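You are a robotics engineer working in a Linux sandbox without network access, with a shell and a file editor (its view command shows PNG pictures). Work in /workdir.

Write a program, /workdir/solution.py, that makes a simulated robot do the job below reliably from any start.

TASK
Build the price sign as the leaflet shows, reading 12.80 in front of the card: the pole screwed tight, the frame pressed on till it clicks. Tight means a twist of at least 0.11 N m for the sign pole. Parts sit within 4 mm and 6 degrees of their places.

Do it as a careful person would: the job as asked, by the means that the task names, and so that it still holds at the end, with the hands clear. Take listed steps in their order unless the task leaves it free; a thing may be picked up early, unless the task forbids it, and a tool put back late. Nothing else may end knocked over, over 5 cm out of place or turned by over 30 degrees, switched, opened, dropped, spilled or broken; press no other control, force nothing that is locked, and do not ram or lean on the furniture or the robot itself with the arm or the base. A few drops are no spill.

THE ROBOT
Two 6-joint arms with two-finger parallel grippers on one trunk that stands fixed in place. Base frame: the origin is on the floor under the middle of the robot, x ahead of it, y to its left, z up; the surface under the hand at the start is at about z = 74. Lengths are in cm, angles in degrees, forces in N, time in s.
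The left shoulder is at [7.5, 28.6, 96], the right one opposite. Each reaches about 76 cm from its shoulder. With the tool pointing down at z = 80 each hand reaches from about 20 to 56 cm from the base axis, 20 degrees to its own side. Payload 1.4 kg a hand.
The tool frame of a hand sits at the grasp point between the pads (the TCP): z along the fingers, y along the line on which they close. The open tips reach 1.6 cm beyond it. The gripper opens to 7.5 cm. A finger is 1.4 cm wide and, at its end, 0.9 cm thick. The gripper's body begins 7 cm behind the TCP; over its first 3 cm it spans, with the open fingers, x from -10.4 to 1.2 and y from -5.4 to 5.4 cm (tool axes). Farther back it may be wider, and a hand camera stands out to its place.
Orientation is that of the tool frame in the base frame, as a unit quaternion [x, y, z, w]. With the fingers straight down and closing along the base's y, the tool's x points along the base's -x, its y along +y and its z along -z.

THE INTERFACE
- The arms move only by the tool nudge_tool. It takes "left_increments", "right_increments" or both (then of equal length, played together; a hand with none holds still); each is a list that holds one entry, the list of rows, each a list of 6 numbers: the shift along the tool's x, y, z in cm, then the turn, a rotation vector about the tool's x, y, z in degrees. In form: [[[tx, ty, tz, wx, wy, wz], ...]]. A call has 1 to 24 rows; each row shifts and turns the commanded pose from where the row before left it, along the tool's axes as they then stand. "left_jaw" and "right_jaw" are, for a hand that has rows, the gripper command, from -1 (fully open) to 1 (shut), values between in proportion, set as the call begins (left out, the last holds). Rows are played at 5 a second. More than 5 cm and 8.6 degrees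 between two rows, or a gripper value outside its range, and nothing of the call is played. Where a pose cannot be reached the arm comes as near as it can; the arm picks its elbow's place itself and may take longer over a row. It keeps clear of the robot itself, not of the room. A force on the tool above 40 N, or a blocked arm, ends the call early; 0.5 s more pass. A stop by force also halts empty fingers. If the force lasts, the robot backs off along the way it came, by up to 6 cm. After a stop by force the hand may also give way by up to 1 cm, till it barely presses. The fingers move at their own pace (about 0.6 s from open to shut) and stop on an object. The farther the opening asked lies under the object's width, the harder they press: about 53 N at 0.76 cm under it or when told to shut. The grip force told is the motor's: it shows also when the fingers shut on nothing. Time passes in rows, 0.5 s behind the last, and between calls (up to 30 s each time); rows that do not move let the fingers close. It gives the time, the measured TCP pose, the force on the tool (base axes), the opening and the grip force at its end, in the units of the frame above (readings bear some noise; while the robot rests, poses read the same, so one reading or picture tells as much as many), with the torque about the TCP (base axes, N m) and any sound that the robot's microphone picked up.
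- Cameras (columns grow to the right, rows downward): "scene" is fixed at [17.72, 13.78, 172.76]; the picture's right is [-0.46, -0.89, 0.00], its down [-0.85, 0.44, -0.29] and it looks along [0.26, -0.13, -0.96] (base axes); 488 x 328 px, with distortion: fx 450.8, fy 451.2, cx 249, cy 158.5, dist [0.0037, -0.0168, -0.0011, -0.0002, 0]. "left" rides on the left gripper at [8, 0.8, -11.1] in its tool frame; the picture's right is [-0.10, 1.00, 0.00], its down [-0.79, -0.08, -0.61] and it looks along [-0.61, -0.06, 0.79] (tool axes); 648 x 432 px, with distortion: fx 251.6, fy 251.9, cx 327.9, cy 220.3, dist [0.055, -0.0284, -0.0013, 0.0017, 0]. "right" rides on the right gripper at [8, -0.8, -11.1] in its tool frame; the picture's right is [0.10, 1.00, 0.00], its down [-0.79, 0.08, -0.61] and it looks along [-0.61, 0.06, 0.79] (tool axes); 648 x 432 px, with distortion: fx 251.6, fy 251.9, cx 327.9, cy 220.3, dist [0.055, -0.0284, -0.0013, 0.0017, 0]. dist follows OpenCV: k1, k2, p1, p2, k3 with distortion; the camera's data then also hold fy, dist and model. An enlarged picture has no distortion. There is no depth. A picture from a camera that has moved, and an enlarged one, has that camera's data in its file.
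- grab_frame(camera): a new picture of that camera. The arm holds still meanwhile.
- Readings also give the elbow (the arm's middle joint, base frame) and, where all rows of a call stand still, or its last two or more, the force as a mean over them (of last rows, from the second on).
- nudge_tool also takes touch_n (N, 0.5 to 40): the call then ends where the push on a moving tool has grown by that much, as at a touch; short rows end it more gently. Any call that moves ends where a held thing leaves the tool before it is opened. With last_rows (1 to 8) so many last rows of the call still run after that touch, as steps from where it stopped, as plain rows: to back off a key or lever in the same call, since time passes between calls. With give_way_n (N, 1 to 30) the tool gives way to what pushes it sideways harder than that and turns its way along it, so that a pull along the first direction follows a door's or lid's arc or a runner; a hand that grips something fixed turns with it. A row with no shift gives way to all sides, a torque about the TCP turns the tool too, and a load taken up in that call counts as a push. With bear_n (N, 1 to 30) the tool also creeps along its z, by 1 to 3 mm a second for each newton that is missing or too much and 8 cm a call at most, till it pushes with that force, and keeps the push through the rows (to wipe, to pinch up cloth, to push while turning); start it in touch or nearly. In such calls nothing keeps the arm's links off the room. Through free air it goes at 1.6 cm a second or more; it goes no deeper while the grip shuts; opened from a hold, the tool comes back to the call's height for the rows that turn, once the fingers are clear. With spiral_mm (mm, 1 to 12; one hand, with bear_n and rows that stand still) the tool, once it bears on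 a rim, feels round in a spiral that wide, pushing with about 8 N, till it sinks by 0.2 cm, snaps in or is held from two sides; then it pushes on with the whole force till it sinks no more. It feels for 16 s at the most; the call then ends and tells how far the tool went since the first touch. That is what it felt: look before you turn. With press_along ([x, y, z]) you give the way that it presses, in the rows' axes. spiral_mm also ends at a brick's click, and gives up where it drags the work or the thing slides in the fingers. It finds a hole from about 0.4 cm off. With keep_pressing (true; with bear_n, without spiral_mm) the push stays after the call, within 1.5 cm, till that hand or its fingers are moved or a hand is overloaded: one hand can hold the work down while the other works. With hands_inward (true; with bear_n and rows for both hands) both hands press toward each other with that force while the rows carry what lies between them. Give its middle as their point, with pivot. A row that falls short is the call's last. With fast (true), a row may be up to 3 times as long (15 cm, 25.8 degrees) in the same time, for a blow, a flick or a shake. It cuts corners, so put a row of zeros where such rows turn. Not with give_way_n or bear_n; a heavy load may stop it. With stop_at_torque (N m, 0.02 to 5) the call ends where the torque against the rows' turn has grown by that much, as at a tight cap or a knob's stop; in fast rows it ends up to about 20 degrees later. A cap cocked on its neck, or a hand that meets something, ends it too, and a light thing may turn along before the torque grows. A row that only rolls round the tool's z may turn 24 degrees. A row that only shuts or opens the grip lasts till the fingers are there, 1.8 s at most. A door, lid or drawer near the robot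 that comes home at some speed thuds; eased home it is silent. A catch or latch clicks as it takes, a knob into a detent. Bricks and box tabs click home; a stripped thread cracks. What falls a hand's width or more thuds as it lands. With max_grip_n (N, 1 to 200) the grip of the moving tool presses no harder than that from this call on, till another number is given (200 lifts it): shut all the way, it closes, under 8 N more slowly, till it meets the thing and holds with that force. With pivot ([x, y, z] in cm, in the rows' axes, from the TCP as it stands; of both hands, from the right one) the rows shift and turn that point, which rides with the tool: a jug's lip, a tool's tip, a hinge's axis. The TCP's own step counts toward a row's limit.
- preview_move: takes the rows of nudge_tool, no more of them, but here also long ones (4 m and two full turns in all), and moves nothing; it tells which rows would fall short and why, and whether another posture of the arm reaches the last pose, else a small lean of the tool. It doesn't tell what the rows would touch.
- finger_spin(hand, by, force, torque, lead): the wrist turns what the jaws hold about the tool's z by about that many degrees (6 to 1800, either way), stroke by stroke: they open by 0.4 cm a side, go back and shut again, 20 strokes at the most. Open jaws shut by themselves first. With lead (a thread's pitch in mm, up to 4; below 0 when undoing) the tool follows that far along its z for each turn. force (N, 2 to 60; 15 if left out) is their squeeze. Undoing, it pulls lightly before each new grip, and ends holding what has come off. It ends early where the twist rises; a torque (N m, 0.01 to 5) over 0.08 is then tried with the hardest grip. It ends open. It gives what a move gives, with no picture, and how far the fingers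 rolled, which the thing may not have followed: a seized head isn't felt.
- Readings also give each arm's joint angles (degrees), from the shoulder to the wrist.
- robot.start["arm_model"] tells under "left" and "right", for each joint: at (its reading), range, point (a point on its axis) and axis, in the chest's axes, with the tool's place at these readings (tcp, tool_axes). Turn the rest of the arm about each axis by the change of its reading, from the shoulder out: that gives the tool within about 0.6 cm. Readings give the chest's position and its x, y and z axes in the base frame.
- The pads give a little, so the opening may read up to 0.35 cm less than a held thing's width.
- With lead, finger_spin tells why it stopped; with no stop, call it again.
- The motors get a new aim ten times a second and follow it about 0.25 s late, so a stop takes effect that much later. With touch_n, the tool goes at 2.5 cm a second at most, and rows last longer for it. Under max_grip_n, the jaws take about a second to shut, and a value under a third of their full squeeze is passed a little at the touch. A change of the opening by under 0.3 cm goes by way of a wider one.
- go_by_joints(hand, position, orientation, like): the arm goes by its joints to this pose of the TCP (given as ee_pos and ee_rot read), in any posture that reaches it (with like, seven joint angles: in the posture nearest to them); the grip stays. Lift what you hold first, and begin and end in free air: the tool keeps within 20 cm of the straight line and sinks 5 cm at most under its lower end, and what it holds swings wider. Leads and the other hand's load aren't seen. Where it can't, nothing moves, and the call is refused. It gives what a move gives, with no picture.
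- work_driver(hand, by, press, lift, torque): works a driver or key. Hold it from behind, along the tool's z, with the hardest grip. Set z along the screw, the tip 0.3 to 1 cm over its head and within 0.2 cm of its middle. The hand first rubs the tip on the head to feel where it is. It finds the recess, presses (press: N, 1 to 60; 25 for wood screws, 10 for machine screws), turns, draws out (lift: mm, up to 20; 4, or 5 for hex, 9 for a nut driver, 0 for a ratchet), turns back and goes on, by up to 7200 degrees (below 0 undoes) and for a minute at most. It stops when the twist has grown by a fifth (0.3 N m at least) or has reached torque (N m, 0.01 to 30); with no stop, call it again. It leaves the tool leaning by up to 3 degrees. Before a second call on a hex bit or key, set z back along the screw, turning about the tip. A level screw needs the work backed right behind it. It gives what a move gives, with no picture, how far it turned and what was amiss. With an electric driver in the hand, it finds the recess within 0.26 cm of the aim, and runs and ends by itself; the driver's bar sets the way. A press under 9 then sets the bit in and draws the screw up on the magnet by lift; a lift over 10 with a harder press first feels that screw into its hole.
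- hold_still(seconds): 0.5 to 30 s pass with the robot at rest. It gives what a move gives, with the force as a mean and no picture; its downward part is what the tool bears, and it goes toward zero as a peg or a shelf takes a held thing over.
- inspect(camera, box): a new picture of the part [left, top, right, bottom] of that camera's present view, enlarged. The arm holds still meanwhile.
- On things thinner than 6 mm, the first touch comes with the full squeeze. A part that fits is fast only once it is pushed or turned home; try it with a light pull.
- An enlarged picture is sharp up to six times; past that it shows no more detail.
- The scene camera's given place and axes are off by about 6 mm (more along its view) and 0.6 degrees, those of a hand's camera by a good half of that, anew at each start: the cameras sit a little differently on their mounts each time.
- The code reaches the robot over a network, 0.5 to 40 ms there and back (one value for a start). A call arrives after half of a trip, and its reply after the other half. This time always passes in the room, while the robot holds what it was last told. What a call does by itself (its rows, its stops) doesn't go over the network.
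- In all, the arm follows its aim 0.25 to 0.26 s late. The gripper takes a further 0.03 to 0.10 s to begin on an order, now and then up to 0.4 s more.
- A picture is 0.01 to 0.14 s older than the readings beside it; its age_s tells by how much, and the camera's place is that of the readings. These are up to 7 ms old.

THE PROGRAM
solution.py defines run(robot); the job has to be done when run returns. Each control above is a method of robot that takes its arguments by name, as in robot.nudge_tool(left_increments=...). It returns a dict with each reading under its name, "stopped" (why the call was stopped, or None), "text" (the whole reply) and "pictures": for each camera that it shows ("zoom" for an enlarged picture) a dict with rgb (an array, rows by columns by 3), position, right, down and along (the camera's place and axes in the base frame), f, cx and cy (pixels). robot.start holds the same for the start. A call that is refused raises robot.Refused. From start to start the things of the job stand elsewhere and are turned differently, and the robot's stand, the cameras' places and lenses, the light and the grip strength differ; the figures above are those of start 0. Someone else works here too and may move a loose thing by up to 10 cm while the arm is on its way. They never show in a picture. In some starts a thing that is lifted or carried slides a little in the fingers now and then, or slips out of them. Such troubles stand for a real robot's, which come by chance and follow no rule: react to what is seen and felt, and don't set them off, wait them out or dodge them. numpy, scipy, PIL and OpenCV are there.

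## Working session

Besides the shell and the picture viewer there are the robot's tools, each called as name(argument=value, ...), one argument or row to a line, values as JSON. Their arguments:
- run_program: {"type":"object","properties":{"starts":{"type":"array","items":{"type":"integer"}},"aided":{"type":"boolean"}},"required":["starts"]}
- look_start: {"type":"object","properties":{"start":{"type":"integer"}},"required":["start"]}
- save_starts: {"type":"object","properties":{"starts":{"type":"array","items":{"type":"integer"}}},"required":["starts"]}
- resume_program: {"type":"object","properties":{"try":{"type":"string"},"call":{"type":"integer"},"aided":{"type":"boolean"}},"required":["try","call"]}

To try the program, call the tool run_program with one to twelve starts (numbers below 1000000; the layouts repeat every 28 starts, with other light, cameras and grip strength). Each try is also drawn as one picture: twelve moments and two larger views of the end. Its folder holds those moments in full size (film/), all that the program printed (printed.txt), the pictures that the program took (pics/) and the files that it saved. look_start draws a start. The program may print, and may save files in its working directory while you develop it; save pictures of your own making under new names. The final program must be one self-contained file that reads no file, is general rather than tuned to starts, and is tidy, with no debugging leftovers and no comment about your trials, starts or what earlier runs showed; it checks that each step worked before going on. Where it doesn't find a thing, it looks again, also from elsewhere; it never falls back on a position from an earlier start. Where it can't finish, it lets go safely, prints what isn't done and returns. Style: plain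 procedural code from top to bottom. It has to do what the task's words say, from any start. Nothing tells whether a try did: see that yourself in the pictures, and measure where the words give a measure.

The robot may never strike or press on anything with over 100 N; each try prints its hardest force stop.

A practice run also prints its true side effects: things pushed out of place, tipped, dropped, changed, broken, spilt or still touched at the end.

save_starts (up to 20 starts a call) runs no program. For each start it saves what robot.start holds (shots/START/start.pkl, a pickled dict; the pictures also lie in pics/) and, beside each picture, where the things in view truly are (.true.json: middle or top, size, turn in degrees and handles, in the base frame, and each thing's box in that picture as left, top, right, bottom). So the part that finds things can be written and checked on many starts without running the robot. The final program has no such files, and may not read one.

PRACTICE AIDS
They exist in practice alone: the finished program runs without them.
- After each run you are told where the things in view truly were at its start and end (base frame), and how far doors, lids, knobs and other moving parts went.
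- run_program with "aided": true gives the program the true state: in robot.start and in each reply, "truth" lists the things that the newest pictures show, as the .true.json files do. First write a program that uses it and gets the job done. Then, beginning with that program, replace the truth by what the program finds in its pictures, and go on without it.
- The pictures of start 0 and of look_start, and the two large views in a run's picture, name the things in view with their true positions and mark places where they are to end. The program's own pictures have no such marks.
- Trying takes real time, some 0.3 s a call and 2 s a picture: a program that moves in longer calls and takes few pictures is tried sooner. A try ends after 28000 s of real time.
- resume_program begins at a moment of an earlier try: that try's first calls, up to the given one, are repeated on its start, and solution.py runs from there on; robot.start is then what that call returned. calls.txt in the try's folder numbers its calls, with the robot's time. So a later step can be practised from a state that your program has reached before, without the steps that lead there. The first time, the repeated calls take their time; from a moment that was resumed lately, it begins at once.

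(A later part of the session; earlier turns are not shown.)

```bash
cd /workdir && cat src/d_arm.py src/e_parts.py src/f_world.py
```

```text
# ---------------------------------------------------------------- the arms' geometry

JOINTS = [0, 1, 3, 4, 5, 6]


def make_chain(model, chest):
    """The six joints of an arm in the base frame."""
    axes = np.array(model["axis"], float)[JOINTS] @ chest[:3, :3].T
    u, _, v = np.linalg.svd(np.array(model["tool_axes"], float).T)
    return {"axes": axes / np.linalg.norm(axes, axis=1)[:, None],
            "points": apply(chest, np.array(model["point"])[JOINTS]),
            "at": np.array(model["at"], float)[JOINTS], "range": np.array(model["range"], float)[JOINTS],
            "tool": chest @ pose(model["tcp"], u @ v)}


def forward(chain, q):
    """The tool's pose at joint angles q, with a point on each joint's axis and each axis."""
    turns = turn(chain["axes"] * (q - chain["at"])[:, None])
    R, t = np.eye(3), np.zeros(3)
    points, axes = np.zeros((6, 3)), np.zeros((6, 3))
    for i in range(6):
        p = chain["points"][i]
        points[i], axes[i] = R @ p + t, R @ chain["axes"][i]
        R = R @ turns[i]
        t = points[i] - R @ p
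    return pose(t, R) @ chain["tool"], points, axes


def jacobian(T, points, axes):
    """Shift (cm) and turn (degrees) of the tool for each degree of each joint."""
    return np.vstack([np.radians(np.cross(axes, T[:3, 3] - points)).T, axes.T])


def solve(chain, T, q, steps=40):
    """Joint angles within range that bring the tool nearest to T, and what is left (cm and degrees)."""
    scale = np.r_[1, 1, 1, 0.3, 0.3, 0.3]
    low, high = chain["range"].T
    q = np.clip(q, low, high)
    for _ in range(steps):
        now, points, axes = forward(chain, q)
        miss = between(now, T) * scale
        if norm(miss) < 0.003:
            break
        J = jacobian(now, points, axes) * scale[:, None]
        for _ in range(3):
            step = np.linalg.solve(J.T @ J + (2e-4 + 2e-3 * min(norm(miss), 3)) * np.eye(6), J.T @ miss)
            stuck = ((q <= low) & (step < 0)) | ((q >= high) & (step > 0))
            if not stuck.any():
                break
            J[:, stuck] = 0
        if norm(step) < 0.005:
            break
        q = np.clip(q + step * min(1, 25 / np.abs(step).max()), low, high)
    return q, norm(between(forward(chain, q)[0], T) * scale)



# ---------------------------------------------------------------- the parts (X along, Y to the back, Z up)

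TABLE = 74.0
FOOT_RADIUS, FOOT_TOP, BOSS_TOP, STUD_TOP = 6.0, 1.05, 2.0, 3.2
POLE_RADIUS, POLE_SHOULDER, POLE_TOP = 1.08, 9.02, 10.5
BAR_LOW, BAR_TOP, POCKET_FLOOR = 2.45, 4.5, 3.0
POCKETS, POCKET_Y, SLOT_Y = (-6.57, -2.67, 2.67, 6.57), -0.69, 0.9
NECKS = {"pole": (0, 0, POLE_SHOULDER), "frame": (0, POCKET_Y, BAR_TOP)}
TILE, CARD = (3.4, 0.6, 6.2), (16.4, 0.3, 12.0)
BOARD, RACK, EASEL = (12.0, 17.0, 1.2), (21.0, 10.4, 2.0), (18.5, 5.0, 2.5)
SLOTS = [(-7.8, -3.6), (-2.6, -3.6), (2.6, -3.6), (7.8, -3.6), (-5.2, 3.6), (0.0, 3.6), (5.2, 3.6)]


def foot_shape():
    shape = new_shape()
    add_cylinder(shape, FOOT_RADIUS, 0, FOOT_TOP, -1)
    add_cylinder(shape, 1.6, FOOT_TOP, BOSS_TOP, floor=False)
    add_cylinder(shape, 0.38, BOSS_TOP, STUD_TOP - 0.1, 0, 0.15, top=False, floor=False)
    add_ring(shape, 0.3, STUD_TOP, 1, -1, -1, 0.1)
    return shape


def pole_shape():
    shape = new_shape()
    add_cylinder(shape, POLE_RADIUS, 0, POLE_SHOULDER, 0, 0.2)
    add_cylinder(shape, 0.5, POLE_SHOULDER, POLE_TOP - 0.1, 0, 0.15, top=False, floor=False)
    add_ring(shape, 0.5, POLE_SHOULDER, -1, 0, 0, 0.1)
    add_ring(shape, 0.37, POLE_TOP, 1, 0, 0, 0.1)
    return shape


def frame_shape():
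    shape = new_shape()
    add_box(shape, (-8.8, -1.5, BAR_LOW), (8.8, 1.5, BAR_TOP), -1)
    add_box(shape, (-0.66, -0.99, BAR_TOP), (0.66, -0.4, 6.1), 0, 0.1, floor=False)
    add_cylinder(shape, 1.28, 0, BAR_LOW, top=False)
    for angle in range(0, 360, 15):
        out, along = turn((0, angle, 0))[:, [0, 2]].T
        dot = np.array([0, -1.04, 5.41]) + 0.51 * out
        add_edge(shape, dot - 0.06 * along, dot + 0.06 * along, -EY, out, -1, -1, margin=0)
    for x in POCKETS:
        add_opening(shape, x, POCKET_Y, BAR_TOP, 3.52, 0.68)
    add_opening(shape, 0, SLOT_Y, BAR_TOP, 16.56, 0.38)
    return shape


def block_shape(size, tone=0, step=0.25):
    shape = new_shape()
    add_box(shape, (-size[0] / 2, -size[1] / 2, 0), (size[0] / 2, size[1] / 2, size[2]), tone, step)
    return shape


def finger_shape(side):
    """A finger's outline as its own hand's camera sees it, from the middle of its pad."""
    shape, mirror, toward = new_shape(), np.array([1, side, 1.0]), (0.6, 0, -0.8)
    tip, rim, heel, root = (0.66, 0, 1.52), (0.66, 0.27, 1.52), (-0.72, 0, 1.43), (-5.03, 0.16, -3.96)
    knee, back = (0.67, 0.74, -1.16), (0.69, 2.1, -4.46)
    for a, b, out, step in ((tip, rim, (0.8, 0, 0.6), 0.04), (tip, heel, -EY, 0.15), (heel, root, -EY, 0.3),
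                            (rim, knee, EY, 0.15), (knee, back, EY, 0.25)):
        add_edge(shape, a * mirror, b * mirror, toward, out * mirror, 1, 1, step, 0.03)
    for corners in ([tip, rim, heel, (-0.72, 0.27, 1.43), knee, (0.67, 0, -1.16), (-2.8, 0, -1.16), (-2.8, 0.74, -1.16)],
                    [knee, (0.67, 0, -1.16), (-2.8, 0, -1.16), (-2.8, 0.74, -1.16),
                     (0.7, 0, -7), (0.7, 3.1, -7), (-7.5, 0, -7), (-7.5, 3.1, -7)]):
        normals, offsets = hull_solid(np.array(corners) * mirror)
        shape["solids"].append((normals, offsets + 0.025))
    return shape


def palm_shape():
    shape = new_shape()
    shape["solids"].append((np.vstack([np.eye(3), -np.eye(3)]), np.array([1.2, 5.8, -6.3, 10.4, 5.8, 22])))
    return shape


# ---------------------------------------------------------------- what the robot knows
# Arm bases, joint offsets, hands, cameras and things are nodes of a tree. Each has a pose in its parent's
# frame and six error numbers. One Kalman filter over all of them calibrates the arms while it finds the things.

HANDS = ("left", "right")
HAND_PARTS = [hand + part for hand in HANDS for part in ("", " finger -1", " finger 1")]
PLAY = np.array([0.1, 0.1, 0.1, 0.2, 0.2, 0.2])
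FIXED = (0, 0, 0, 0, 0, 0)


def add_node(w, name, parent, T, spread, shape=None, axes=None):
    old = w["nodes"].get(name)
    if old is None:
        w["cov"] = np.pad(w["cov"], (0, 6))
    at = old["at"] if old else slice(len(w["cov"]) - 6, len(w["cov"]))
    w["nodes"][name] = {"parent": parent, "pose": T, "at": at, "shape": shape}
    w["cov"][at, :] = w["cov"][:, at] = 0
    loosen(w, name, spread, axes)


def loosen(w, name, spread, axes=None):
    """Adds doubt along and about the node's own axes, or those of a pose in its parent's frame."""
    node = w["nodes"][name]
    root = np.diag(spread)
    if axes is not None:
        root = np.linalg.solve(twist_map(inv(axes) @ node["pose"]), root)
    w["cov"][node["at"], node["at"]] += root @ root.T


def twist_map(T):
    """Turns a nudge along T's own axes into a shift and turn about the base frame's origin."""
    R = T[:3, :3]
    return np.block([[R, np.radians(np.cross(T[:3, 3], R.T).T)], [np.zeros((3, 3)), R]])


def traced(w, name):
    """A node's pose in the base frame, and how each error number moves it."""
    if name is None:
        return np.eye(4), np.zeros((6, len(w["cov"])))
    node = w["nodes"][name]
    T, G = traced(w, node["parent"])
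    if "offsets" in node:
        tool, points, axes = forward(node["chain"], node["q"] + node["offsets"])
        T = T @ node["pose"]
        axes = axes @ T[:3, :3].T
        G[:, node["at"]] = np.c_[np.radians(np.cross(apply(T, points), axes)), axes].T
        return T @ tool, G
    T = T @ node["pose"]
    G[:, node["at"]] = twist_map(T)
    return T, G


def lineage(w, name):
    """A node and all that it rides on."""
    return [] if name is None else [name] + lineage(w, w["nodes"][name]["parent"])


def known(w):
    """All that has a shape and isn't lost."""
    return [name for name, node in w["nodes"].items()
            if node["shape"] and not any(w["nodes"][other].get("lost") for other in lineage(w, name))]


def things(w):
    return [name for name in known(w) if name not in HAND_PARTS]


def held_by(w, hand):
    return [name for name in things(w) if hand in lineage(w, name)]


def copy_of(w):
    return dict(w, nodes={name: dict(node) for name, node in w["nodes"].items()}, cov=w["cov"].copy())


def where(w, name):
    return traced(w, name)[0]


def relative(w, name, other):
    """A node's pose in another's frame, and how each error number nudges that pose."""
    (T, G), (U, H) = traced(w, name), traced(w, other)
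    return inv(U) @ T, np.linalg.solve(twist_map(T), G - H)


def attach(w, name, parent, spread=FIXED):
    """From now on the thing rides on that parent."""
    node = w["nodes"][name]
    node["pose"], rate = relative(w, name, parent)
    F = np.eye(len(w["cov"]))
    F[node["at"]] = rate
    w["cov"], node["parent"] = F @ w["cov"] @ F.T, parent
    loosen(w, name, spread)


def correct(w, change):
    for node in w["nodes"].values():
        if "offsets" in node:
            node["offsets"] = node["offsets"] + change[node["at"]]
        else:
            node["pose"] = nudged(node["pose"], change[node["at"]])


def insist(w, name, other, T, spread):
    """Takes in that a node lies at T in the other's frame, within that spread along its own axes."""
    now, rate = relative(w, name, other)
    miss = inv(now) @ T
    gain = w["cov"] @ rate.T @ np.linalg.inv(rate @ w["cov"] @ rate.T + np.diag(np.square(spread)))
    correct(w, gain @ np.r_[miss[:3, 3], turn_of(miss[:3, :3])])
    w["cov"] = w["cov"] - gain @ rate @ w["cov"]


def read_pose(reply, hand):
    return pose(reply[hand + "_ee_pos"], Rotation.from_quat(reply[hand + "_ee_rot"]).as_matrix())


def note(w, reply):
    """Takes in a reply's readings. A hand's play changes the more, the farther its joints have gone."""
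    w["heard"] += str(reply.get("heard", ""))
    for hand in HANDS:
        joints, play = w["nodes"][hand + " joints"], w["nodes"][hand]
        q = solve(joints["chain"], read_pose(reply, hand), np.array(reply[hand + "_joint angles"])[JOINTS])[0]
        kept = np.exp(-np.abs(q - joints["q"]).max() / 50)
        joints["q"] = q
        play["pose"] = nudged(np.eye(4), kept * between(np.eye(4), play["pose"]))
        w["cov"][play["at"], :] *= kept
        w["cov"][:, play["at"]] *= kept
        loosen(w, hand, PLAY * np.sqrt(1 - kept ** 2))
        w["gap"][hand] = reply[hand + "_finger_gap"]
        for side in (-1, 1):
            w["nodes"][f"{hand} finger {side}"]["pose"] = shift(y=side * w["gap"][hand] / 2)
    return reply


def rest(w, hand):
    """The arm's command is where the arm is, as at the start and after a stop."""
    joints = w["nodes"][hand + " joints"]
    w["arms"][hand] = {"aim": forward(joints["chain"], joints["q"])[0], "goal": joints["q"],
                       "slack": np.zeros(6), "push": np.zeros(3)}


def new_world(robot):
    start = robot.start
    w = {"robot": robot, "nodes": {}, "cov": np.zeros((0, 0)), "gap": {}, "lens": {}, "arms": {}, "heard": "",
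         "homes": {}, "failed": [], "stirred": False}
    chest = pose(start["chest position"], np.array(start["chest axes"], float).T)
    for hand in HANDS:
        chain = make_chain(start["arm_model"][hand], chest)
        root = shift(*chain["points"][0])
        add_node(w, hand + " base", None, root, (1.2, 1.2, 1.2, 0.8, 0.8, 0.8))
        add_node(w, hand + " joints", hand + " base", inv(root), (1.8, 1.8, 1.8, 1.8, 1.8, 1.8))
        w["nodes"][hand + " joints"].update(chain=chain, q=chain["at"], offsets=np.zeros(6))
        add_node(w, hand, hand + " joints", np.eye(4), PLAY, palm_shape())
        w["lens"][hand] = make_view(start["pictures"][hand])
        mount = inv(read_pose(start, hand)) @ w["lens"][hand]["read"]
        add_node(w, hand + " camera", hand, mount, (0.25, 0.25, 0.45, 0.35, 0.35, 0.35))
        for side in (-1, 1):
            add_node(w, f"{hand} finger {side}", hand, np.eye(4), FIXED, finger_shape(side))
    w["lens"]["scene"] = make_view(start["pictures"]["scene"])
    add_node(w, "scene camera", None, w["lens"]["scene"]["read"], (0.6, 0.6, 1.2, 0.6, 0.6, 0.6))
    note(w, start)
    for hand in HANDS:
        rest(w, hand)
    return w


def fingers(hand):
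    return [f"{hand} finger {side}" for side in (-1, 1)]


def take_view(w, camera, points=None, border=25):
    """With the arms at rest, a whole picture, or an enlarged one round these points."""
    if w["stirred"]:
        note(w, w["robot"].hold_still(seconds=0.5))
        w["stirred"] = False
    if points is None:
        view = make_view(w["robot"].grab_frame(camera=camera)["pictures"][camera])
    else:
        lens = w["lens"][camera]
        uv = np.clip(project(lens, apply(inv(where(w, camera + " camera")), points)), 0, lens["size"])
        middle, size = (uv.max(0) + uv.min(0)) / 2, uv.max(0) - uv.min(0) + border
        size = lens["size"] * np.clip((size / lens["size"]).max(), 1 / 6, 1)
        low = np.clip(middle - size / 2, 0, lens["size"] - size)
        box = [int(v) for v in np.r_[low, low + size]]
        view = make_view(w["robot"].inspect(camera=camera, box=box)["pictures"]["zoom"])
    view["camera"] = camera + " camera"
    return view


def bodies_in(w, view, first=()):
    """All shapes with their poses in the camera's frame, the named ones first."""
    back = inv(where(w, view["camera"]))
    names = list(first) + [name for name in known(w) if name not in first]
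    return [(w["nodes"][name]["shape"], back @ where(w, name)) for name in names]


def observe(w, view, names, least=0.4):
    """Fits the named things to the picture, and takes in those that match. Gives each one's match."""
    bodies = bodies_in(w, view, names)
    names = [name for k, name in enumerate(names) if edges_in_view(view, bodies, k)["weight"].sum() > 4]
    matches = {}
    while names:
        rate = np.vstack([relative(w, name, view["camera"])[1] for name in names])
        noise = np.tile([0.015, 0.015, 0.015, 0.1, 0.1, 0.1], len(names))
        spread = np.linalg.cholesky(rate @ w["cov"] @ rate.T + np.diag(noise ** 2))
        z, cov, match, _ = fit(view, bodies_in(w, view, names), spread)
        matches.update(zip(names, match))
        if match.min() >= least:
            gain = np.linalg.solve(spread, rate @ w["cov"]).T
            correct(w, gain @ z)
            w["cov"] = w["cov"] - gain @ (np.eye(len(z)) - cov) @ gain.T
            break
        names = [name for name, share in zip(names, match) if share >= least]
    return matches
```

```bash
cd /workdir && cat src/g_move.py src/h_find.py
```

```text
# ---------------------------------------------------------------- moving

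STIFFNESS = np.array([80.0, 80, 80, 10, 10, 10])


def true_chain(w, hand):
    """The arm as calibrated so far: it turns joint readings into the hand's true pose."""
    joints = w["nodes"][hand + " joints"]
    chain, T = joints["chain"], where(w, hand + " base") @ joints["pose"]
    limits = chain["range"] + [[3, -3], [3, -3], [24, -3], [3, -3], [3, -3], [3, -3]]
    return {"axes": chain["axes"] @ T[:3, :3].T, "points": apply(T, chain["points"]), "range": limits,
            "at": chain["at"] - joints["offsets"], "tool": T @ chain["tool"] @ w["nodes"][hand]["pose"]}


def joints_for(chain, T):
    """Joint readings for a pose of the hand, and by how much they miss it."""
    out = T[:3, 3] - 15 * T[:3, 2] - chain["points"][0]
    bearing = -np.degrees(np.arctan2(out[1], out[0]))
    return solve(chain, T, np.array([bearing, 25, 85, 45, 90, 0.0]))


def play(w, hand, path, pushes=None, jaw=None, **options):
    """Leads the hand through these joint readings. The soft joints are aimed beyond them by the slack that
    friction and sag take, and by what the pushes (N, base axes) bend them. Gives the last reply."""
    arm, chain = w["arms"][hand], w["nodes"][hand + " joints"]["chain"]
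    pushes = np.zeros((len(path), 3)) if pushes is None else pushes
    aims = [arm["aim"]]
    for q, push in zip(path, pushes):
        bend = np.degrees(np.degrees(jacobian(*forward(chain, q))[:3].T @ push) / 100 / STIFFNESS)
        aims.append(forward(chain, q + arm["slack"] + bend)[0])
    rows = []
    for a, b in zip(aims, aims[1:]):
        way = between(a, b)
        count = int(max(norm(way[:3]) / 4.8, norm(way[3:]) / 8.4)) + 1
        steps = [moved(a, way * k / count) for k in range(count + 1)]
        rows += [between(np.eye(4), inv(c) @ d).tolist() for c, d in zip(steps, steps[1:])]
    if jaw is not None:
        options[hand + "_jaw"] = float(np.clip(1 - jaw / 3.75, -1, 1))
    arm.update(aim=aims[-1], goal=path[-1], push=pushes[-1])
    w["stirred"] = True
    for k in range(0, len(rows), 24):
        reply = note(w, w["robot"].nudge_tool(**{hand + "_increments": [rows[k:k + 24]]}, **options))
        if reply["stopped"]:
            rest(w, hand)
            break
    return reply


def line(w, hand, T, step=1.0, push=(0, 0, 0), jaw=None, **options):
    """Straight to a pose, at so many cm (and four times as many degrees) a row."""
    chain, q, before = true_chain(w, hand), w["arms"][hand]["goal"], w["arms"][hand]["push"]
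    now = forward(chain, q)[0]
    way, more = between(now, T), np.array(push) - before
    count = int(max(norm(way[:3]) / step, norm(way[3:]) / min(8, 4 * step), norm(more) / 3)) + 1
    shares = np.arange(1, count + 1) / count
    path = []
    for share in shares:
        q = solve(chain, moved(now, way * share), q)[0]
        path.append(q)
    return play(w, hand, path, before + shares[:, None] * more, jaw, **options)


def swing(w, hand, T, pace=1.0, jaw=None):
    """To a pose by the joints, easing in and out."""
    chain, q0 = true_chain(w, hand), w["arms"][hand]["goal"]
    q1 = joints_for(chain, T)[0]
    w["arms"][hand]["slack"] *= 0.5
    for count in range(2, 200):
        t = np.linspace(0, 1, count + 1)
        path = q0 + (q1 - q0) * (0.6 * t + 0.4 * t * t * (3 - 2 * t))[:, None]
        poses = [forward(chain, q)[0] for q in path]
        steps = np.array([between(a, b) for a, b in zip(poses, poses[1:])])
        if max(np.linalg.norm(steps[:, :3], axis=1).max() / 4, np.linalg.norm(steps[:, 3:], axis=1).max() / 8) < pace:
            return play(w, hand, path[1:], None, jaw)


def settle(w, hand, T, within=0.08, tries=5):
    """Takes up what friction and sag have left, unless the hand is blocked. Gives the distance that remains."""
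    arm, slack = w["arms"][hand], w["arms"][hand]["slack"]
    for _ in range(tries):
        miss = between(where(w, hand), T)
        if max(norm(miss[:3]), norm(miss[3:]) / 8) < within:
            break
        arm["slack"] = np.clip(arm["slack"] + arm["goal"] - w["nodes"][hand + " joints"]["q"], -3, 3)
        line(w, hand, T, 1.0, arm["push"])
    remaining = norm(between(where(w, hand), T)[:3])
    if remaining > 0.7:
        arm["slack"] = slack
    return remaining


def set_jaw(w, hand, gap, **options):
    arm = w["arms"][hand]
    return play(w, hand, [arm["goal"]] * 3, [arm["push"]] * 3, gap, **options)


def pointing(position, heading=0.0, lean=0.0):
    """A hand with its fingers down, leaning so many degrees toward the heading; its camera trails."""
    return stand(*position, heading) @ spin(y=-lean) @ spin(y=180)


def hand_balls(gap):
    """Balls (middle and radius, in the tool's frame) that cover fingers, palm, wrist and camera."""
    balls = [(x, side * (gap / 2 + r - 0.2), z, r) for side in (-1, 1) for x, z, r in
             ((0, 1, 0.7), (0, -0.5, 0.7), (0, -2.3, 0.9), (-0.4, -4.6, 1.4), (-3.3, -4.4, 1.4), (-5.8, -5, 1.3),
              (-1.4, 0, 0.7), (-3, -1.1, 0.8), (-4.6, -2.2, 0.95), (-6.2, -3.2, 1.05), (-7.8, -4.1, 1.15),
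              (-9.3, -4.9, 1.2))]
    balls += [(x, y, -8.5, 1.6) for x in (-0.3, -3, -6, -8.9) for y in (-4, -1.3, 1.3, 4)]
    balls += [(-4.4, 0, -13, 4), (-4.4, 0, -19, 4), (8.7, 0, -11.9, 2.4), (5.5, 0, -12, 1.5), (2.5, 0, -12, 1.5)]
    return np.array(balls, float)


def obstacles(w, skip=()):
    """The solids of the table, the robot's beam and all things that no hand holds."""
    solids = [(np.array([EZ]), np.array([TABLE])), (np.array([EX, EZ, -EZ]), np.array([15.0, 92.5, -87.0]))]
    for name, node in w["nodes"].items():
        if node["shape"] and name not in skip and lineage(w, name)[-1] not in ("left base", "right base"):
            T = where(w, name)
            solids += [(A @ T[:3, :3].T, b + A @ T[:3, :3].T @ T[:3, 3]) for A, b in node["shape"]["solids"]]
    return solids


def clearance(solids, middles, radii):
    return min(((middles @ A.T - b).max(1) - radii).min() for A, b in solids)


def arm_clearance(solids, chain, q, balls):
    """How far the hand's balls, the wrist's outer motor and the forearm stay from the solids."""
    T, points, axes = forward(chain, q)
    outward = np.cross(axes[5], np.cross(points[4] - points[5], axes[5]))
    arm = [points[4] + 0.6 * outward] + [points[3] + t * (points[2] - points[3]) for t in (0, 0.25, 0.5)]
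    return clearance(solids, np.vstack([apply(T, balls[:, :3]), arm]), np.r_[balls[:, 3], np.full(len(arm), 4.5)])


def strain(chain, T, solids=None, balls=None):
    """0 for an easy posture, growing toward the joints' limits and near the solids, and large beyond reach."""
    q, miss = joints_for(chain, T)
    room = np.minimum(q - chain["range"][:, 0], chain["range"][:, 1] - q)
    cramped = max(0, 0.8 - arm_clearance(solids, chain, q, balls)) if solids else 0
    return 40 * miss + 4 * cramped + np.sum(np.maximum(1 - room / [10, 10, 20, 8, 10, 8], 0) ** 2)


def travel(w, hand, T, jaw=None):
    """Through free air to a pose, by way of higher ones where something is in the way."""
    chain, solids, now = true_chain(w, hand), obstacles(w), where(w, hand)
    balls = hand_balls(max(w["gap"][hand], jaw or 0))
    for name in held_by(w, hand):
        points = apply(relative(w, name, hand)[0], w["nodes"][name]["shape"]["edges"][::3, :3])
        balls = np.vstack([balls, np.c_[points, np.full(len(points), 0.1)]])
    ends = (w["nodes"][hand + " joints"]["q"], joints_for(chain, T)[0])
    enough = min([2.0] + [arm_clearance(solids, chain, q, balls) - 0.3 for q in ends])
    best = (-np.inf, [T])
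    for height in (0, 86, 89, 92, 95, 98, 101, 104):
        stops = [shift(z=height - U[2, 3]) @ U for U in (now, T) if U[2, 3] < height - 0.5] + [T]
        qs = [w["arms"][hand]["goal"]] + [joints_for(chain, U)[0] for U in stops]
        room = min(arm_clearance(solids, chain, a + (b - a) * t, balls)
                   for a, b in zip(qs, qs[1:]) for t in np.linspace(0, 1, int(np.abs(b - a).max() / 3) + 2))
        if room > best[0] + 0.1:
            best = (room, stops)
        if room >= enough:
            break
    for U in best[1]:
        swing(w, hand, U, 0.6 if held_by(w, hand) else 1.0, jaw)
    if np.abs(w["nodes"][hand + " joints"]["q"] - w["arms"][hand]["goal"]).max() > 3.5:
        rest(w, hand)
        swing(w, hand, T, 0.5)


# ---------------------------------------------------------------- finding things

ON_TABLE = (0.9, 0.9, 0.03, 0.1, 0.1, 4.5)
GRID = np.stack(np.meshgrid(np.arange(2, 84, 0.5), np.arange(-64, 64, 0.5), indexing="ij"), -1)


def colours(view):
    """Maps of wood, of the red and yellow print, and of dark grey, in steps of about 1."""
    def above(values, low, high):
        return np.clip((values - low) / (high - low), 0, 1)

    r, g, b = np.moveaxis(view["tones"], 2, 0)
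    warm, green = r - b, g - (r + b) / 2
    warm -= np.median(warm[np.abs(warm) < 0.3])
    printed = above(warm, 0.3, 0.5) * above(np.abs(green - 0.05), 0.1, 0.2)
    wood = above(warm, 0.2, 0.38) * (1 - printed)
    return {"wood": wood, "print": printed, "dark": -(r + g + b) / 3 / 0.45 - wood - printed}


def rim_pairs(length, width, z, reach):
    """For each side of a rectangle, pairs of points just inside and just outside."""
    x, y = max(length / 2 - reach, 0), max(width / 2 - reach, 0)
    return [side for s in (-1, 1) for side in (
        [((t, s * y, z), (t, s * (width / 2 + reach), z)) for t in np.linspace(-x, x, int(length / 2))],
        [((s * x, t, z), (s * (length / 2 + reach), t, z)) for t in np.linspace(-y, y, int(width / 2))])]


def likely_places(w, view, colour, sides, yaws, near, radius):
    """The places (x, y, yaw) near a point where the pairs' first points have that colour more than the second."""
    back = inv(where(w, view["camera"]))
    image = cv2.GaussianBlur(colours(view)[colour], (0, 0), view["f"] / 200)
    hands = bodies_in(w, view, HAND_PARTS)[:len(HAND_PARTS)]
    layers = {}
    for z in np.unique(np.vstack(sides)[..., 2].round(2)):
        points = apply(back, np.dstack([GRID, np.full(GRID.shape[:2], TABLE + z)]))
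        shows = in_picture(view, points)
        shows[shows] = unhidden(points[shows], hands)
        layers[z] = np.where(shows, pixels_at(image, project(view, points)), np.nan)
    grid = GRID[28:-28, 28:-28]
    shares = np.zeros((len(yaws), len(sides)) + grid.shape[:2], np.float32)
    for k, n in np.ndindex(shares.shape[:2]):
        for pair in apply(spin(z=yaws[k]), sides[n]):
            inside, outside = (layers[z][i:i + grid.shape[0], j:j + grid.shape[1]] for (i, j), z in
                               zip(np.rint(2 * pair[:, :2]).astype(int) + 28, pair[:, 2].round(2)))
            shares[k, n] += np.nan_to_num(np.clip(inside - outside, -0.5, 1)) / len(sides[n])
    scores = gaussian_filter(0.7 * shares.mean(1) + 0.3 * shares.min(1), (0, 1, 1))
    scores *= np.linalg.norm(grid - near[:2], axis=2) < radius
    places, least = [], max(0.4, scores.max() - 0.15)
    while scores.max() > least and len(places) < 3:
        k, i, j = np.unravel_index(scores.argmax(), scores.shape)
        places.append((*grid[i, j], yaws[k]))
        say('coarse', colour, places[-1][0], places[-1][1], yaws[k], '%.2f' % scores.max())
        scores[:, max(i - 8, 0):i + 9, max(j - 8, 0):j + 9] = 0
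    return places


def frame_postures(w, x, y, yaw):
    """The frame with its bar at that place, either way round: upright or on either side. Once it has been picked
    up, it may also have fallen onto its decimal point or tipped over the peg board's edge."""
    postures = [(4.1, 0, 0), (1.7, 90, 0), (1.7, -90, 0)]
    if "frame" in w["homes"]:
        postures += [(1.9, -140, 0), (4.9, 0, 26), (4.9, 0, -26)]
    return [stand(x, y, TABLE + height, yaw + flip) @ spin(x=roll, y=pitch) @ shift(z=-3.5)
            for height, roll, pitch in postures for flip in (0, 180)]


def guesses(w, view, name, near, radius):
    """Poses worth trying for a thing, from the picture's colours."""
    yaws = np.arange(-180, 0, 7.5)
    if name == "pole":
        return [shift(near[0] + x, near[1] + y, TABLE + 0.8) for x, y in product((0, -3, 3, -6, 6), repeat=2)]
    if name == "frame":
        places = likely_places(w, view, "dark", rim_pairs(17.6, 3, 3, 1.7), yaws, near, radius)
        return [T for place in places for T in frame_postures(w, *place)]
    if name == "foot":
        colour, yaws = "dark", [-90]
        sides = [[apply(spin(z=a + b), [(4.8, 0, 1), (7.4, 0, 1)]) for b in range(0, 90, 15)] for a in range(0, 360, 90)]
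    elif name == "easel":
        colour = "print"
        sides = [[((s * 7, 0, z), (s * 10, 0, z)) for z in (4, 6, 8, 10)] for s in (-1, 1)]
        sides += [[((x, 0, z), (x, 0, beyond)) for x in np.linspace(-7, 7, 8)] for z, beyond in ((10, 15), (4, 0))]
    else:
        length, width, height = BOARD if name == "board" else RACK
        colour, sides = "wood", rim_pairs(length, width, height / 2, 1.3)
    return [stand(x, y, TABLE, yaw + flip) for x, y, yaw in likely_places(w, view, colour, sides, yaws, near, radius)
            for flip in ((0, 180) if name == "board" else (0,))]


def set_down(w, name, T):
    """Enters a thing at a guessed pose, with the parts that are still in it."""
    if name == "foot":
        add_node(w, name, None, T, ON_TABLE[:5] + (0,), foot_shape())
    elif name == "pole":
        add_node(w, name, None, T, (1.2, 1.2, 0.6, 1, 1, 0), pole_shape())
    elif name == "frame":
        spread = (0.9, 0.9, 0.6, 1, 1, 4.5) if T[2, 2] > 0.97 else (0.9, 0.9, 0.4, 5, 3, 4.5)
        add_node(w, name, None, T, spread, frame_shape(), stand(*apply(T, 3.5 * EZ), yaw_of(T)))
    else:
        add_node(w, name, None, T, ON_TABLE, block_shape({"board": BOARD, "rack": RACK, "easel": EASEL}[name]))
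    parts = {"board": [("pole", shift(0, -5, BOARD[2]), (0.1, 0.1, 0.05, 1, 1, 0), pole_shape())],
             "easel": [("card", shift(0, 0, 0.5), (0.06, 0.06, 0.03, 1.5, 0.3, 0.5), block_shape(CARD))],
             "rack": [(f"tile {k}", shift(x, y, 0.5), (0.06, 0.06, 0.03, 2, 0.7, 1), block_shape(TILE))
                      for k, (x, y) in enumerate(SLOTS)]}
    for part, U, spread, shape in parts.get(name, []):
        if part not in w["nodes"] or w["nodes"][part]["parent"] == name:
            add_node(w, part, name, U, spread, shape)


def family_match(w, name, matches):
    """How well a thing and the parts in it match."""
    mean = np.mean([share for other, share in matches.items() if name in lineage(w, other)] or [0])
    return (matches.get(name, mean) + mean) / 2


def discover(w, view, name, poses, least=0.6):
    """Tries these poses for a thing. Of those where it shows and matches, takes the one that explains most edges."""
    best = (0, None)
    for T in poses:
        trial = copy_of(w)
        set_down(trial, name, T)
        share = family_match(trial, name, _observe(trial, view, with_parts(trial, name), 0))
        bodies = bodies_in(trial, view, [name] + HAND_PARTS)
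        shape, U = bodies[0]
        rim = apply(U, shown_edges(shape, inv(U)[:3, 3])[:, :3])
        showing = np.mean(in_picture(view, rim) & unhidden(rim, bodies[1:1 + len(HAND_PARTS)]))
        worth = (share - 0.45) * edges_in_view(view, bodies, 0)["weight"].sum()
        say('try', name, '%.2f %.0f' % (share, worth), 'show %.2f' % showing, where(trial, name)[:3, 3], '%.0f' % yaw_of(where(trial, name)), where(trial, name)[:3, 2])
        if share > least and showing > 0.7 and worth > best[0]:
            best = (worth, trial)
    if best[1]:
        w.update(best[1])
    return bool(best[1])


def outline(w, name):
    return apply(where(w, name), w["nodes"][name]["shape"]["edges"][:, :3])


def around(point, radius):
    return point + radius * np.vstack([np.eye(3), -np.eye(3)])


def with_parts(w, name):
    return [other for other in things(w) if name in lineage(w, other)]


def middle_of(w, name):
    return apply(where(w, name), 3.5 * EZ)


def take_in(w, view):
    """Fits all things to a picture. What shows but doesn't match well may have been turned or moved, and is
    sought again in the same picture. Gives each thing's match."""
    before = copy_of(w)
    matches = observe(w, view, things(w))
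    for name in sorted(matches, key=matches.get):
        parent, share, doubting = w["nodes"][name]["parent"], matches.get(name, 1), copy_of(before)
        if (name, parent) == ("frame", "pole") and share < 0.68:
            loosen(doubting, name, (0, 0, 0.3, 0, 0, 7))
        elif parent is None and share < 0.6:
            loosen(doubting, name, (0.5, 0.5, 0, 0, 0, 0 if name == "foot" else 3), shift(*where(w, name)[:3, 3]))
        else:
            continue
        if edges_in_view(view, bodies_in(w, view, [name]), 0)["weight"].sum() < 12:
            continue
        trial = copy_of(doubting)
        again = _observe(trial, view, things(trial))
        say('REFIT', name, '%.2f %.2f' % (share, again.get(name, 0)), between(where(w, name), where(trial, name)))
        if again.get(name, 0) > max(0.62, share + 0.09):
            w.update(trial)
            before, matches = doubting, again
        elif parent is None and name not in ("frame", "pole") and share < 0.5 and view["f"] < 300:
            trial = copy_of(before)
            if discover(trial, view, name, guesses(w, view, name, middle_of(w, name), 12), 0.68):
                say('MOVED', name, between(where(w, name), where(trial, name)))
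                w.update(trial)
                before, matches = copy_of(w), observe(w, view, things(w))
    return matches


def look(w, hand, points=None):
    """Takes in a hand's view, enlarged round these points."""
    return take_in(w, take_view(w, hand, points))


def bearing(w, hand, point):
    way = point[:2] - where(w, hand + " base")[:2, 3]
    return float(np.degrees(np.arctan2(way[1], way[0])))


def view_from(w, hand, point, aside=0.0, distance=22):
    """Takes the hand to where its camera sees that point well, from a heading so many degrees aside."""
    chain, solids, balls = true_chain(w, hand), obstacles(w), hand_balls(7.5) + (0, 0, 0, 1.7)

    def cost(choice):
        T = pointing(point, *choice) @ shift(z=-distance)
        return (strain(chain, T, solids, balls) + max(0, 27 - T[0, 3])
                + abs(choice[1] - 8) / 50 + abs(choice[0] - heading - aside) / 50)

    heading = bearing(w, hand, point)
    choices = [(heading + share * aside, lean) for share in (1, 0.5, 0) for lean in (-20, -10, 0, 10, 20, 30, 40, 50)]
    travel(w, hand, pointing(point, *min(choices, key=cost)) @ shift(z=-distance), 7.5)
    return take_view(w, hand)


def vantage(w, hand, point, aside=0.0, distance=22):
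    view = view_from(w, hand, point, aside, distance)
    return view, take_in(w, view)


def stand_by(w, hand):
    """Takes the hand well aside, to where its camera watches the sign."""
    side = 1 if hand == "left" else -1
    foot = where(w, "foot")[:3, 3] if "foot" in w["nodes"] else np.array([40.0, 0, TABLE])
    T = pointing((31, foot[1] + 33 * side, 99), -22 * side, 42)
    if norm(between(where(w, hand), T)) > 4:
        travel(w, hand, T, None if held_by(w, hand) else 7.5)


def examine_frame(w, hand):
    """Settles where the frame is along its bar, whose pockets repeat, and which way round it is."""
    for distance, shifts in ((17, (0, -3.9, 3.9)), (13, (0,))):
        view = vantage(w, hand, middle_of(w, "frame"), 0, distance)[0]
        if len(shifts) == 1:
            view = take_view(w, hand, outline(w, "frame"))
        T = where(w, "frame")
        others = [U for x in shifts for U in frame_postures(w, *apply(T, (x, 0, 3.5))[:2], yaw_of(T))]
        discover(w, view, "frame", [T] + others, 0.45)


def search(w, hand, name, near, radius):
    """Looks for a thing round a point, from one place after another. What it finds must also match from elsewhere."""
    last = [where(w, name)] if name in w["nodes"] else []
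    least = 0.52 if name in ("frame", "pole") else 0.6
    for x, y, aside in ((0, 0, 0), (-8, 0, -30), (8, 0, 30), (0, 10, -30), (0, -10, 30), (0, 0, 60), (0, 0, -60)):
        w["nodes"].get(name, {})["lost"] = True
        view = vantage(w, hand, np.array([near[0] + x, near[1] + y, TABLE]), aside)[0]
        if not discover(w, view, name, last + guesses(w, view, name, near, radius), least):
            continue
        if name == "frame":
            examine_frame(w, hand)
        matches = vantage(w, hand, np.r_[middle_of(w, name)[:2], TABLE], aside - 40 if aside > 0 else aside + 40, 19)[1]
        if family_match(w, name, matches) > least:
            return True
    w["nodes"].get(name, {})["lost"] = True
    return False


GLYPHS = """
......... ......... ......... .........
...###... ..+++++.. ..+++++.. ..####+..
.+####... .+++++++. .++..+++. .+#+++#+.
.++.##... .++...++. .++...++. .##...##.
....##... ......++. .++...#+. .##...##.
....##... .....+#+. ..##+##.. +##...##.
....##... ....##+.. .+##+##+. +##...##.
....##... ..+##+... .##...##. .##...##.
....##... ..##+.... +##...##+ .##...##.
...+##... .##+..... +##...##. .##+.+#+.
.#######+ +######+. .##++##+. .+#####..
.+++++++. .++##+++. ..+++++.. ...+++...
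......... ......... ......... .........
"""


def read_tiles(w):
    """Which tile bears each of the digits 1, 2, 8 and 0, or None."""
    rows = [row.split() for row in GLYPHS.strip().splitlines()]
    glyphs = [cv2.resize(np.float32([[".+#".index(c) for c in row[k]] for row in rows]), None, fx=3, fy=3)
              for k in range(4)]
    x, z = np.meshgrid(np.linspace(-1.6, 1.6, 33), np.linspace(6.2, 1.4, 49))
    face, likeness = np.dstack([x, np.full(x.shape, -TILE[1] / 2), z]), np.zeros((4, len(SLOTS)))
    for front, aside in ((4, 0), (5.5, 0), (4, -25), (4, 25)):
        travel(w, "right", where(w, "rack") @ pointing((0, -front, 21), 90 + aside, 10), 7.5)
        look(w, "right")
        view = take_view(w, "right", outline(w, "rack"))
        observe(w, view, things(w))
        for k in range(len(SLOTS)):
            tones = pixels_at(view["tones"], project(view, apply(relative(w, f"tile {k}", view["camera"])[0], face)))
            likeness[:, k] = np.maximum(likeness[:, k], [
                cv2.matchTemplate(tones[..., 0] - tones[..., 1], glyph, cv2.TM_CCOEFF_NORMED).max() for glyph in glyphs])
        say('digits', likeness.argmax(1), likeness.max(1))
        if likeness.max(1).min() > 0.85:
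            return [f"tile {k}" for k in likeness.argmax(1)]
    return None


def tie_arms(w):
    """Calibrates the right arm on what the left one has found: foot, frame and board must match in the same view."""
    foot = where(w, "foot")
    for aside in (0, -30, 30):
        view, best = view_from(w, "right", foot[:3, 3] - 4 * EY, aside), (0.68, None)
        for T in guesses(w, view, "foot", foot[:2, 3], 10):
            for yaw in (0, -5, 5):
                trial = copy_of(w)
                insist(trial, "foot", view["camera"], inv(where(w, view["camera"])) @ T @ spin(z=yaw), (1, 1, 2, 90, 90, 4))
                matches = _observe(trial, view, things(trial))
                share = np.mean([matches.get(name, 0.5) for name in ("foot", "frame", "board")])
                say('tie', yaw, '%.2f' % share, between(where(w, view["camera"]), where(trial, view["camera"])))
                if share > best[0]:
                    best = (share, trial)
        if best[1]:
            w.update(best[1])
            return True
    return False


def survey(w):
    """Finds all the things of the job."""
    for hand in HANDS:
        tips = apply(where(w, hand), [(0, -4.6, 0), (0, 4.6, 0), (0, 0, 1.5), (0, 0, -3)])
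        observe(w, take_view(w, hand, tips), fingers(hand))
    stand_by(w, "right")
    if not search(w, "left", "foot", np.array([41.0, 6.0]), 30):
        return False
    foot = where(w, "foot")[:2, 3]
    if not (search(w, "left", "frame", foot + (6, 20), 19) and search(w, "left", "board", foot + (-2, 21), 18)):
        return False
    stand_by(w, "left")
    if not tie_arms(w):
        return False
    if not (search(w, "right", "rack", foot + (-4, -21), 18) and search(w, "right", "easel", foot + (9, -22), 18)):
        return False
    w["tiles"] = read_tiles(w)
    return w["tiles"] is not None
```

```bash
cd /workdir && cat src/i_steps.py
```

```text
# ---------------------------------------------------------------- gripping, entering and letting go

def raised(T, height):
    return shift(z=height) @ T


def other_than(hand):
    return "right" if hand == "left" else "left"


def squared(name, G):
    """The grip as it is once the pads have squared the thing up."""
    face = G[:3, 1] if name in ("foot", "pole") else np.round(G[:3, 1])
    return pose(G[:3, 3], turn(np.degrees(np.cross(G[:3, 1], face))) @ G[:3, :3])


def choose(w, hand, name, grips, ends, opening):
    """Of the grips (the hand's pose in the thing's frame) and the ends (poses that the thing is to take), each
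    with a handicap, the pair that suits the arm best. Gives the cost, the grip and the end."""
    chain, solids, balls = true_chain(w, hand), obstacles(w, [name]), hand_balls(opening)

    def hardship(G, poses):
        return sum(strain(chain, T @ G, solids, balls) for T in poses)

    best = (np.inf, None, None)
    for G, first in grips:
        first += 3 * sum(np.allclose(G, other) for other in w["failed"])
        first += hardship(G, [where(w, name), raised(where(w, name), 3.5)]) if first < best[0] else 0
        for poses, second in ends:
            if first + second < best[0]:
                best = min(best, (first + second + hardship(squared(name, G), poses), G, poses), key=lambda entry: entry[0])
    return best


def seats_of(w, name):
    """Where a small part can stand by itself: where it came from and where it is to go."""
    if name == "pole":
        return [w["homes"][name], ("foot", shift(z=BOSS_TOP + 0.3))]
    x, y = (0, SLOT_Y) if name == "card" else (POCKETS[w["tiles"].index(name)], POCKET_Y)
    return [w["homes"][name], ("frame", shift(x, y, POCKET_FLOOR))]


def search_seats(w, hand, name):
    """Looks whether a part that slipped out has come to stand in one of its seats. Two views must show it there."""
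    for parent, T in seats_of(w, name):
        votes = 0
        for aside in (0, -40, 40):
            vantage(w, hand, (where(w, parent) @ T)[:3, 3], aside, 18)
            trial = copy_of(w)
            add_node(trial, name, parent, T, (0.15, 0.1, 0.3, 2, 2, 2), w["nodes"][name]["shape"])
            share = observe(trial, take_view(w, hand, outline(trial, name)), things(trial)).get(name, 0)
            say('SEAT', name, parent, '%.2f' % share)
            votes += share > 0.55
            if votes == 2:
                w.update(trial)
                return True
    return False


def find_again(w, hand, name):
    """Looks for a thing, or for what it stands in, round where it was."""
    root = lineage(w, name)[-1]
    say('FIND AGAIN', name, root)
    stand_by(w, other_than(hand))
    found = (root == "pole" or root == "card" or root in w["tiles"]) and search_seats(w, hand, root)
    if root in ("foot", "pole", "frame", "board", "rack", "easel") and not found:
        found = search(w, hand, root, middle_of(w, root), 15)
    w["nodes"][root]["confirmed"] = found
    return found


def located(w, hand, name):
    return name in things(w) or find_again(w, hand, name)


def in_place(w, name, looks):
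    """Whether a thing, and what it stands in, show where they are thought to be."""
    root = lineage(w, name)[-1]
    say('in place', name, ['%.2f %.2f' % (seen.get(name, 0), family_match(w, root, seen)) for seen in looks])
    return (max(seen.get(name, 0) for seen in looks) > 0.42 and
            max(family_match(w, root, seen) for seen in looks) > (0.45 if w["nodes"][root].get("confirmed") else 0.62))


def lose(w, name):
    say('DROPPED', name, w['gap'], where(w, name)[:3, 3])
    attach(w, name, None)
    w["nodes"][name]["lost"] = True


def holds(w, hand, name):
    """Whether the fingers still have the thing. Pole and frame may slide till the fingers close on their thin tops."""
    node, gap = w["nodes"][name], w["gap"][hand]
    if node["parent"] == hand and gap < node["gap"] - min(0.3, 0.6 * node["gap"]):
        if gap > 0.3 and name in NECKS:
            neck, down = apply(node["pose"], NECKS[name]), -where(w, hand)[2, :3]
            node.update(gap=gap, pose=shift(*((1.8 - neck @ down) * down - neck[1] * EY)) @ node["pose"])
            loosen(w, name, (0.2, 0.05, 0.4, 2, 3, 1), np.eye(4))
            say('NECK', name, gap)
        else:
            lose(w, name)
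    return node["parent"] == hand


def pick(w, hand, name, G, width, opening):
    """Comes down on a thing and grips it. G is the hand's pose in the thing's frame; the pads square it up.
    Where the thing isn't as expected, it looks for it again."""
    def over(height):
        return raised(where(w, name) @ G, height)

    def come_down():
        for height in (2.5, 0):
            line(w, hand, over(height))
            say('down', name, height, between(over(height), where(w, hand)))
            if settle(w, hand, over(height), 0.6, 1) > 0.9:
                return False
        settle(w, hand, over(0), 0.12, 3)
        look(w, hand)
        return norm(between(over(0), where(w, hand))[:3]) < 1 and settle(w, hand, over(0), 0.12, 3) < 0.5

    say('pick', name, G[:3, 3], G[:3, 2])
    stand_by(w, other_than(hand))
    for _ in range(3):
        goal = over(4.5)
        travel(w, hand, goal, opening)
        wide = look(w, hand)
        if norm(between(goal, over(4.5))) < 3:
            break
    settle(w, hand, over(4.5), 0.2)
    if in_place(w, name, [wide, look(w, hand, outline(w, name))]):
        if come_down():
            set_jaw(w, hand, 0, max_grip_n=200)
            set_jaw(w, hand, 0)
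            say('gap', name, w['gap'][hand])
            if -0.2 < w["gap"][hand] - width < 0.3:
                T, home, G = relative(w, name, hand)[0], w["nodes"][name], squared(name, G)
                T = T @ pose(G[:3, 3], turn(np.degrees(np.cross(G[:3, 1], T[1, :3])))) @ shift(*-G[:3, 3])
                T = shift(y=-(T @ G)[1, 3]) @ T
                add_node(w, name, hand, T, (0.15, 0.03, 0.15, 0.7, 1.5, 0.7), home["shape"], np.eye(4))
                w["nodes"][name]["gap"], w["homes"][name] = w["gap"][hand], (home["parent"], home["pose"])
                if home["parent"]:
                    loosen(w, lineage(w, home["parent"])[-1], (0.1, 0.1, 0, 0, 0, 0.4))
                return True
            set_jaw(w, hand, opening)
        w["failed"].append(G)
        line(w, hand, raised(where(w, hand), 5))
    find_again(w, hand, name)
    return False


def measure_grip(w, hand, name):
    """The held thing may have slid down or swung between the pads. Tries it at several places in the views of both
    hands, and takes the one that explains most edges. Gives the matches of all things in these views."""
    points = np.vstack([outline(w, name), outline(w, name) - 3 * EZ])
    views = [take_view(w, camera, points) for camera in (hand, other_than(hand))]
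    looks = [observe(w, view, [other for other in things(w) if other != name]) for view in views]
    down, best = -where(w, hand)[2, :3] * (1, 0, 1), (-np.inf, 0, w)
    for angle, depth, order in product((0, -9, 9, -18, 18, -27, 27), (0, 0.8, 1.6, 2.4, 3.2), (1, -1)):
        if best[1] > (0.85 if abs(angle) < 10 else 0.58):
            break
        trial = copy_of(w)
        trial["nodes"][name]["pose"] = shift(*depth * down) @ spin(y=angle) @ w["nodes"][name]["pose"]
        loosen(trial, name, (0.3, 0, 0.3, 0, 3, 0), np.eye(4))
        for view in views[::order]:
            _observe(trial, view, [name], 0)
        shares, amounts = np.hstack([fit(view, bodies_in(trial, view, [name]), 0.01 * np.eye(6))[2:] for view in views])
        worth = (shares - 0.4 - 0.03 * bool(depth or angle)) @ amounts
        between_pads = apply(inv(where(trial, hand)), outline(trial, name))[:, 2].min() < 1.7
        if between_pads and worth > best[0]:
            best = (worth, shares @ amounts / max(amounts.sum(), 1), trial)
    say('GRIP', name, '%.2f' % best[1], between(inv(w["nodes"][name]["pose"]), inv(best[2]["nodes"][name]["pose"])))
    w.update(best[2])
    return looks


def lift(w, hand, name):
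    line(w, hand, raised(where(w, hand), 5), 0.45)
    look(w, hand)
    return holds(w, hand, name)


def hand_for(w, hand, name, T):
    """The hand's pose that brings the held thing to T."""
    return T @ inv(relative(w, name, hand)[0])


def enter(w, hand, name, parent, mouth, tip=(0, 0, 0), sway=(0.4, 0.4), aside=0.0, gate=(1.2, 0)):
    """Brings the held thing's tip (a point of it) into an opening. The mouth is the thing's pose in the parent's
    frame with the tip level with the rim. It comes down so far aside along X, and then by the gate (height, X).
    On the rim it sways along X and Y, and if that doesn't help it lifts off and aims anew."""
    def over(height, x=0.0, y=0.0):
        return hand_for(w, hand, name, where(w, parent) @ shift(x, y, height) @ mouth)

    def miss():
        return apply(relative(w, name, parent)[0], tip) - apply(mouth, tip)

    def close_look():
        look(w, other_than(hand), around(apply(where(w, name), tip), 5))
        return look(w, hand, around(apply(where(w, name), tip), 3))

    for _ in range(3):
        goal = over(3.5, aside)
        travel(w, hand, goal)
        if not holds(w, hand, name):
            return False
        looks = [look(w, hand), look(w, other_than(hand))]
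        if norm(between(goal, over(3.5, aside))[:3]) < 2:
            break
    settle(w, hand, over(3.5, aside), 0.25)
    if not in_place(w, parent, looks + measure_grip(w, hand, name)):
        find_again(w, other_than(hand), parent)
        return False
    for attempt in range(6):
        x, y = 0.06 * attempt ** 0.5 * np.array([np.cos(2.4 * attempt), np.sin(2.4 * attempt)])
        settle(w, hand, over(2.2, aside), 0.2)
        line(w, hand, over(*gate), 0.5)
        line(w, hand, over(0.45, x, y), 0.5)
        settle(w, hand, over(0.45, x, y), 0.12)
        close_look()
        settle(w, hand, over(0.3, x, y), 0.06)
        say('above', name, miss())
        line(w, hand, over(-0.7, x, y), 0.15, (0, 0, -1.5))
        say('touch', miss())
        for angle in np.radians(np.arange(90, 451, 60)):
            if miss()[2] > -0.35:
                line(w, hand, over(-0.5, sway[0] * np.cos(angle), sway[1] * np.sin(angle)), 0.15, (0, 0, -1))
        close_look()
        say('seen', miss())
        if holds(w, hand, name) and miss()[2] < -0.3 and (np.abs(miss()[:2]) < (0.4 + aside, 0.4)).all():
            return True
        line(w, hand, raised(where(w, hand), 2.2 - miss()[2]), 0.4)
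        if not holds(w, hand, name):
            return False
        measure_grip(w, hand, name)
    return False


def let_go(w, hand, name, parent, opening, spread):
    """Takes the push off, opens the fingers and rises."""
    line(w, hand, where(w, hand))
    attach(w, name, parent, spread)
    set_jaw(w, hand, opening)
    line(w, hand, raised(where(w, hand), 4.5), 0.7)


def put_back(w, hand):
    """Sets what the hand still holds down where it came from."""
    for name in [name for name in held_by(w, hand) if holds(w, hand, name)]:
        parent, T = w["homes"][name]

        def over(height):
            return hand_for(w, hand, name, raised(where(w, parent) @ T, height))

        line(w, hand, raised(where(w, hand), 3), 0.4)
        travel(w, hand, over(3.5))
        look(w, hand)
        settle(w, hand, over(2))
        line(w, hand, over(0), 0.3, (0, 0, -1))
        let_go(w, hand, name, parent, w["gap"][hand] + 2, (0.1, 0.1, 0.3, 2, 2, 2))
```

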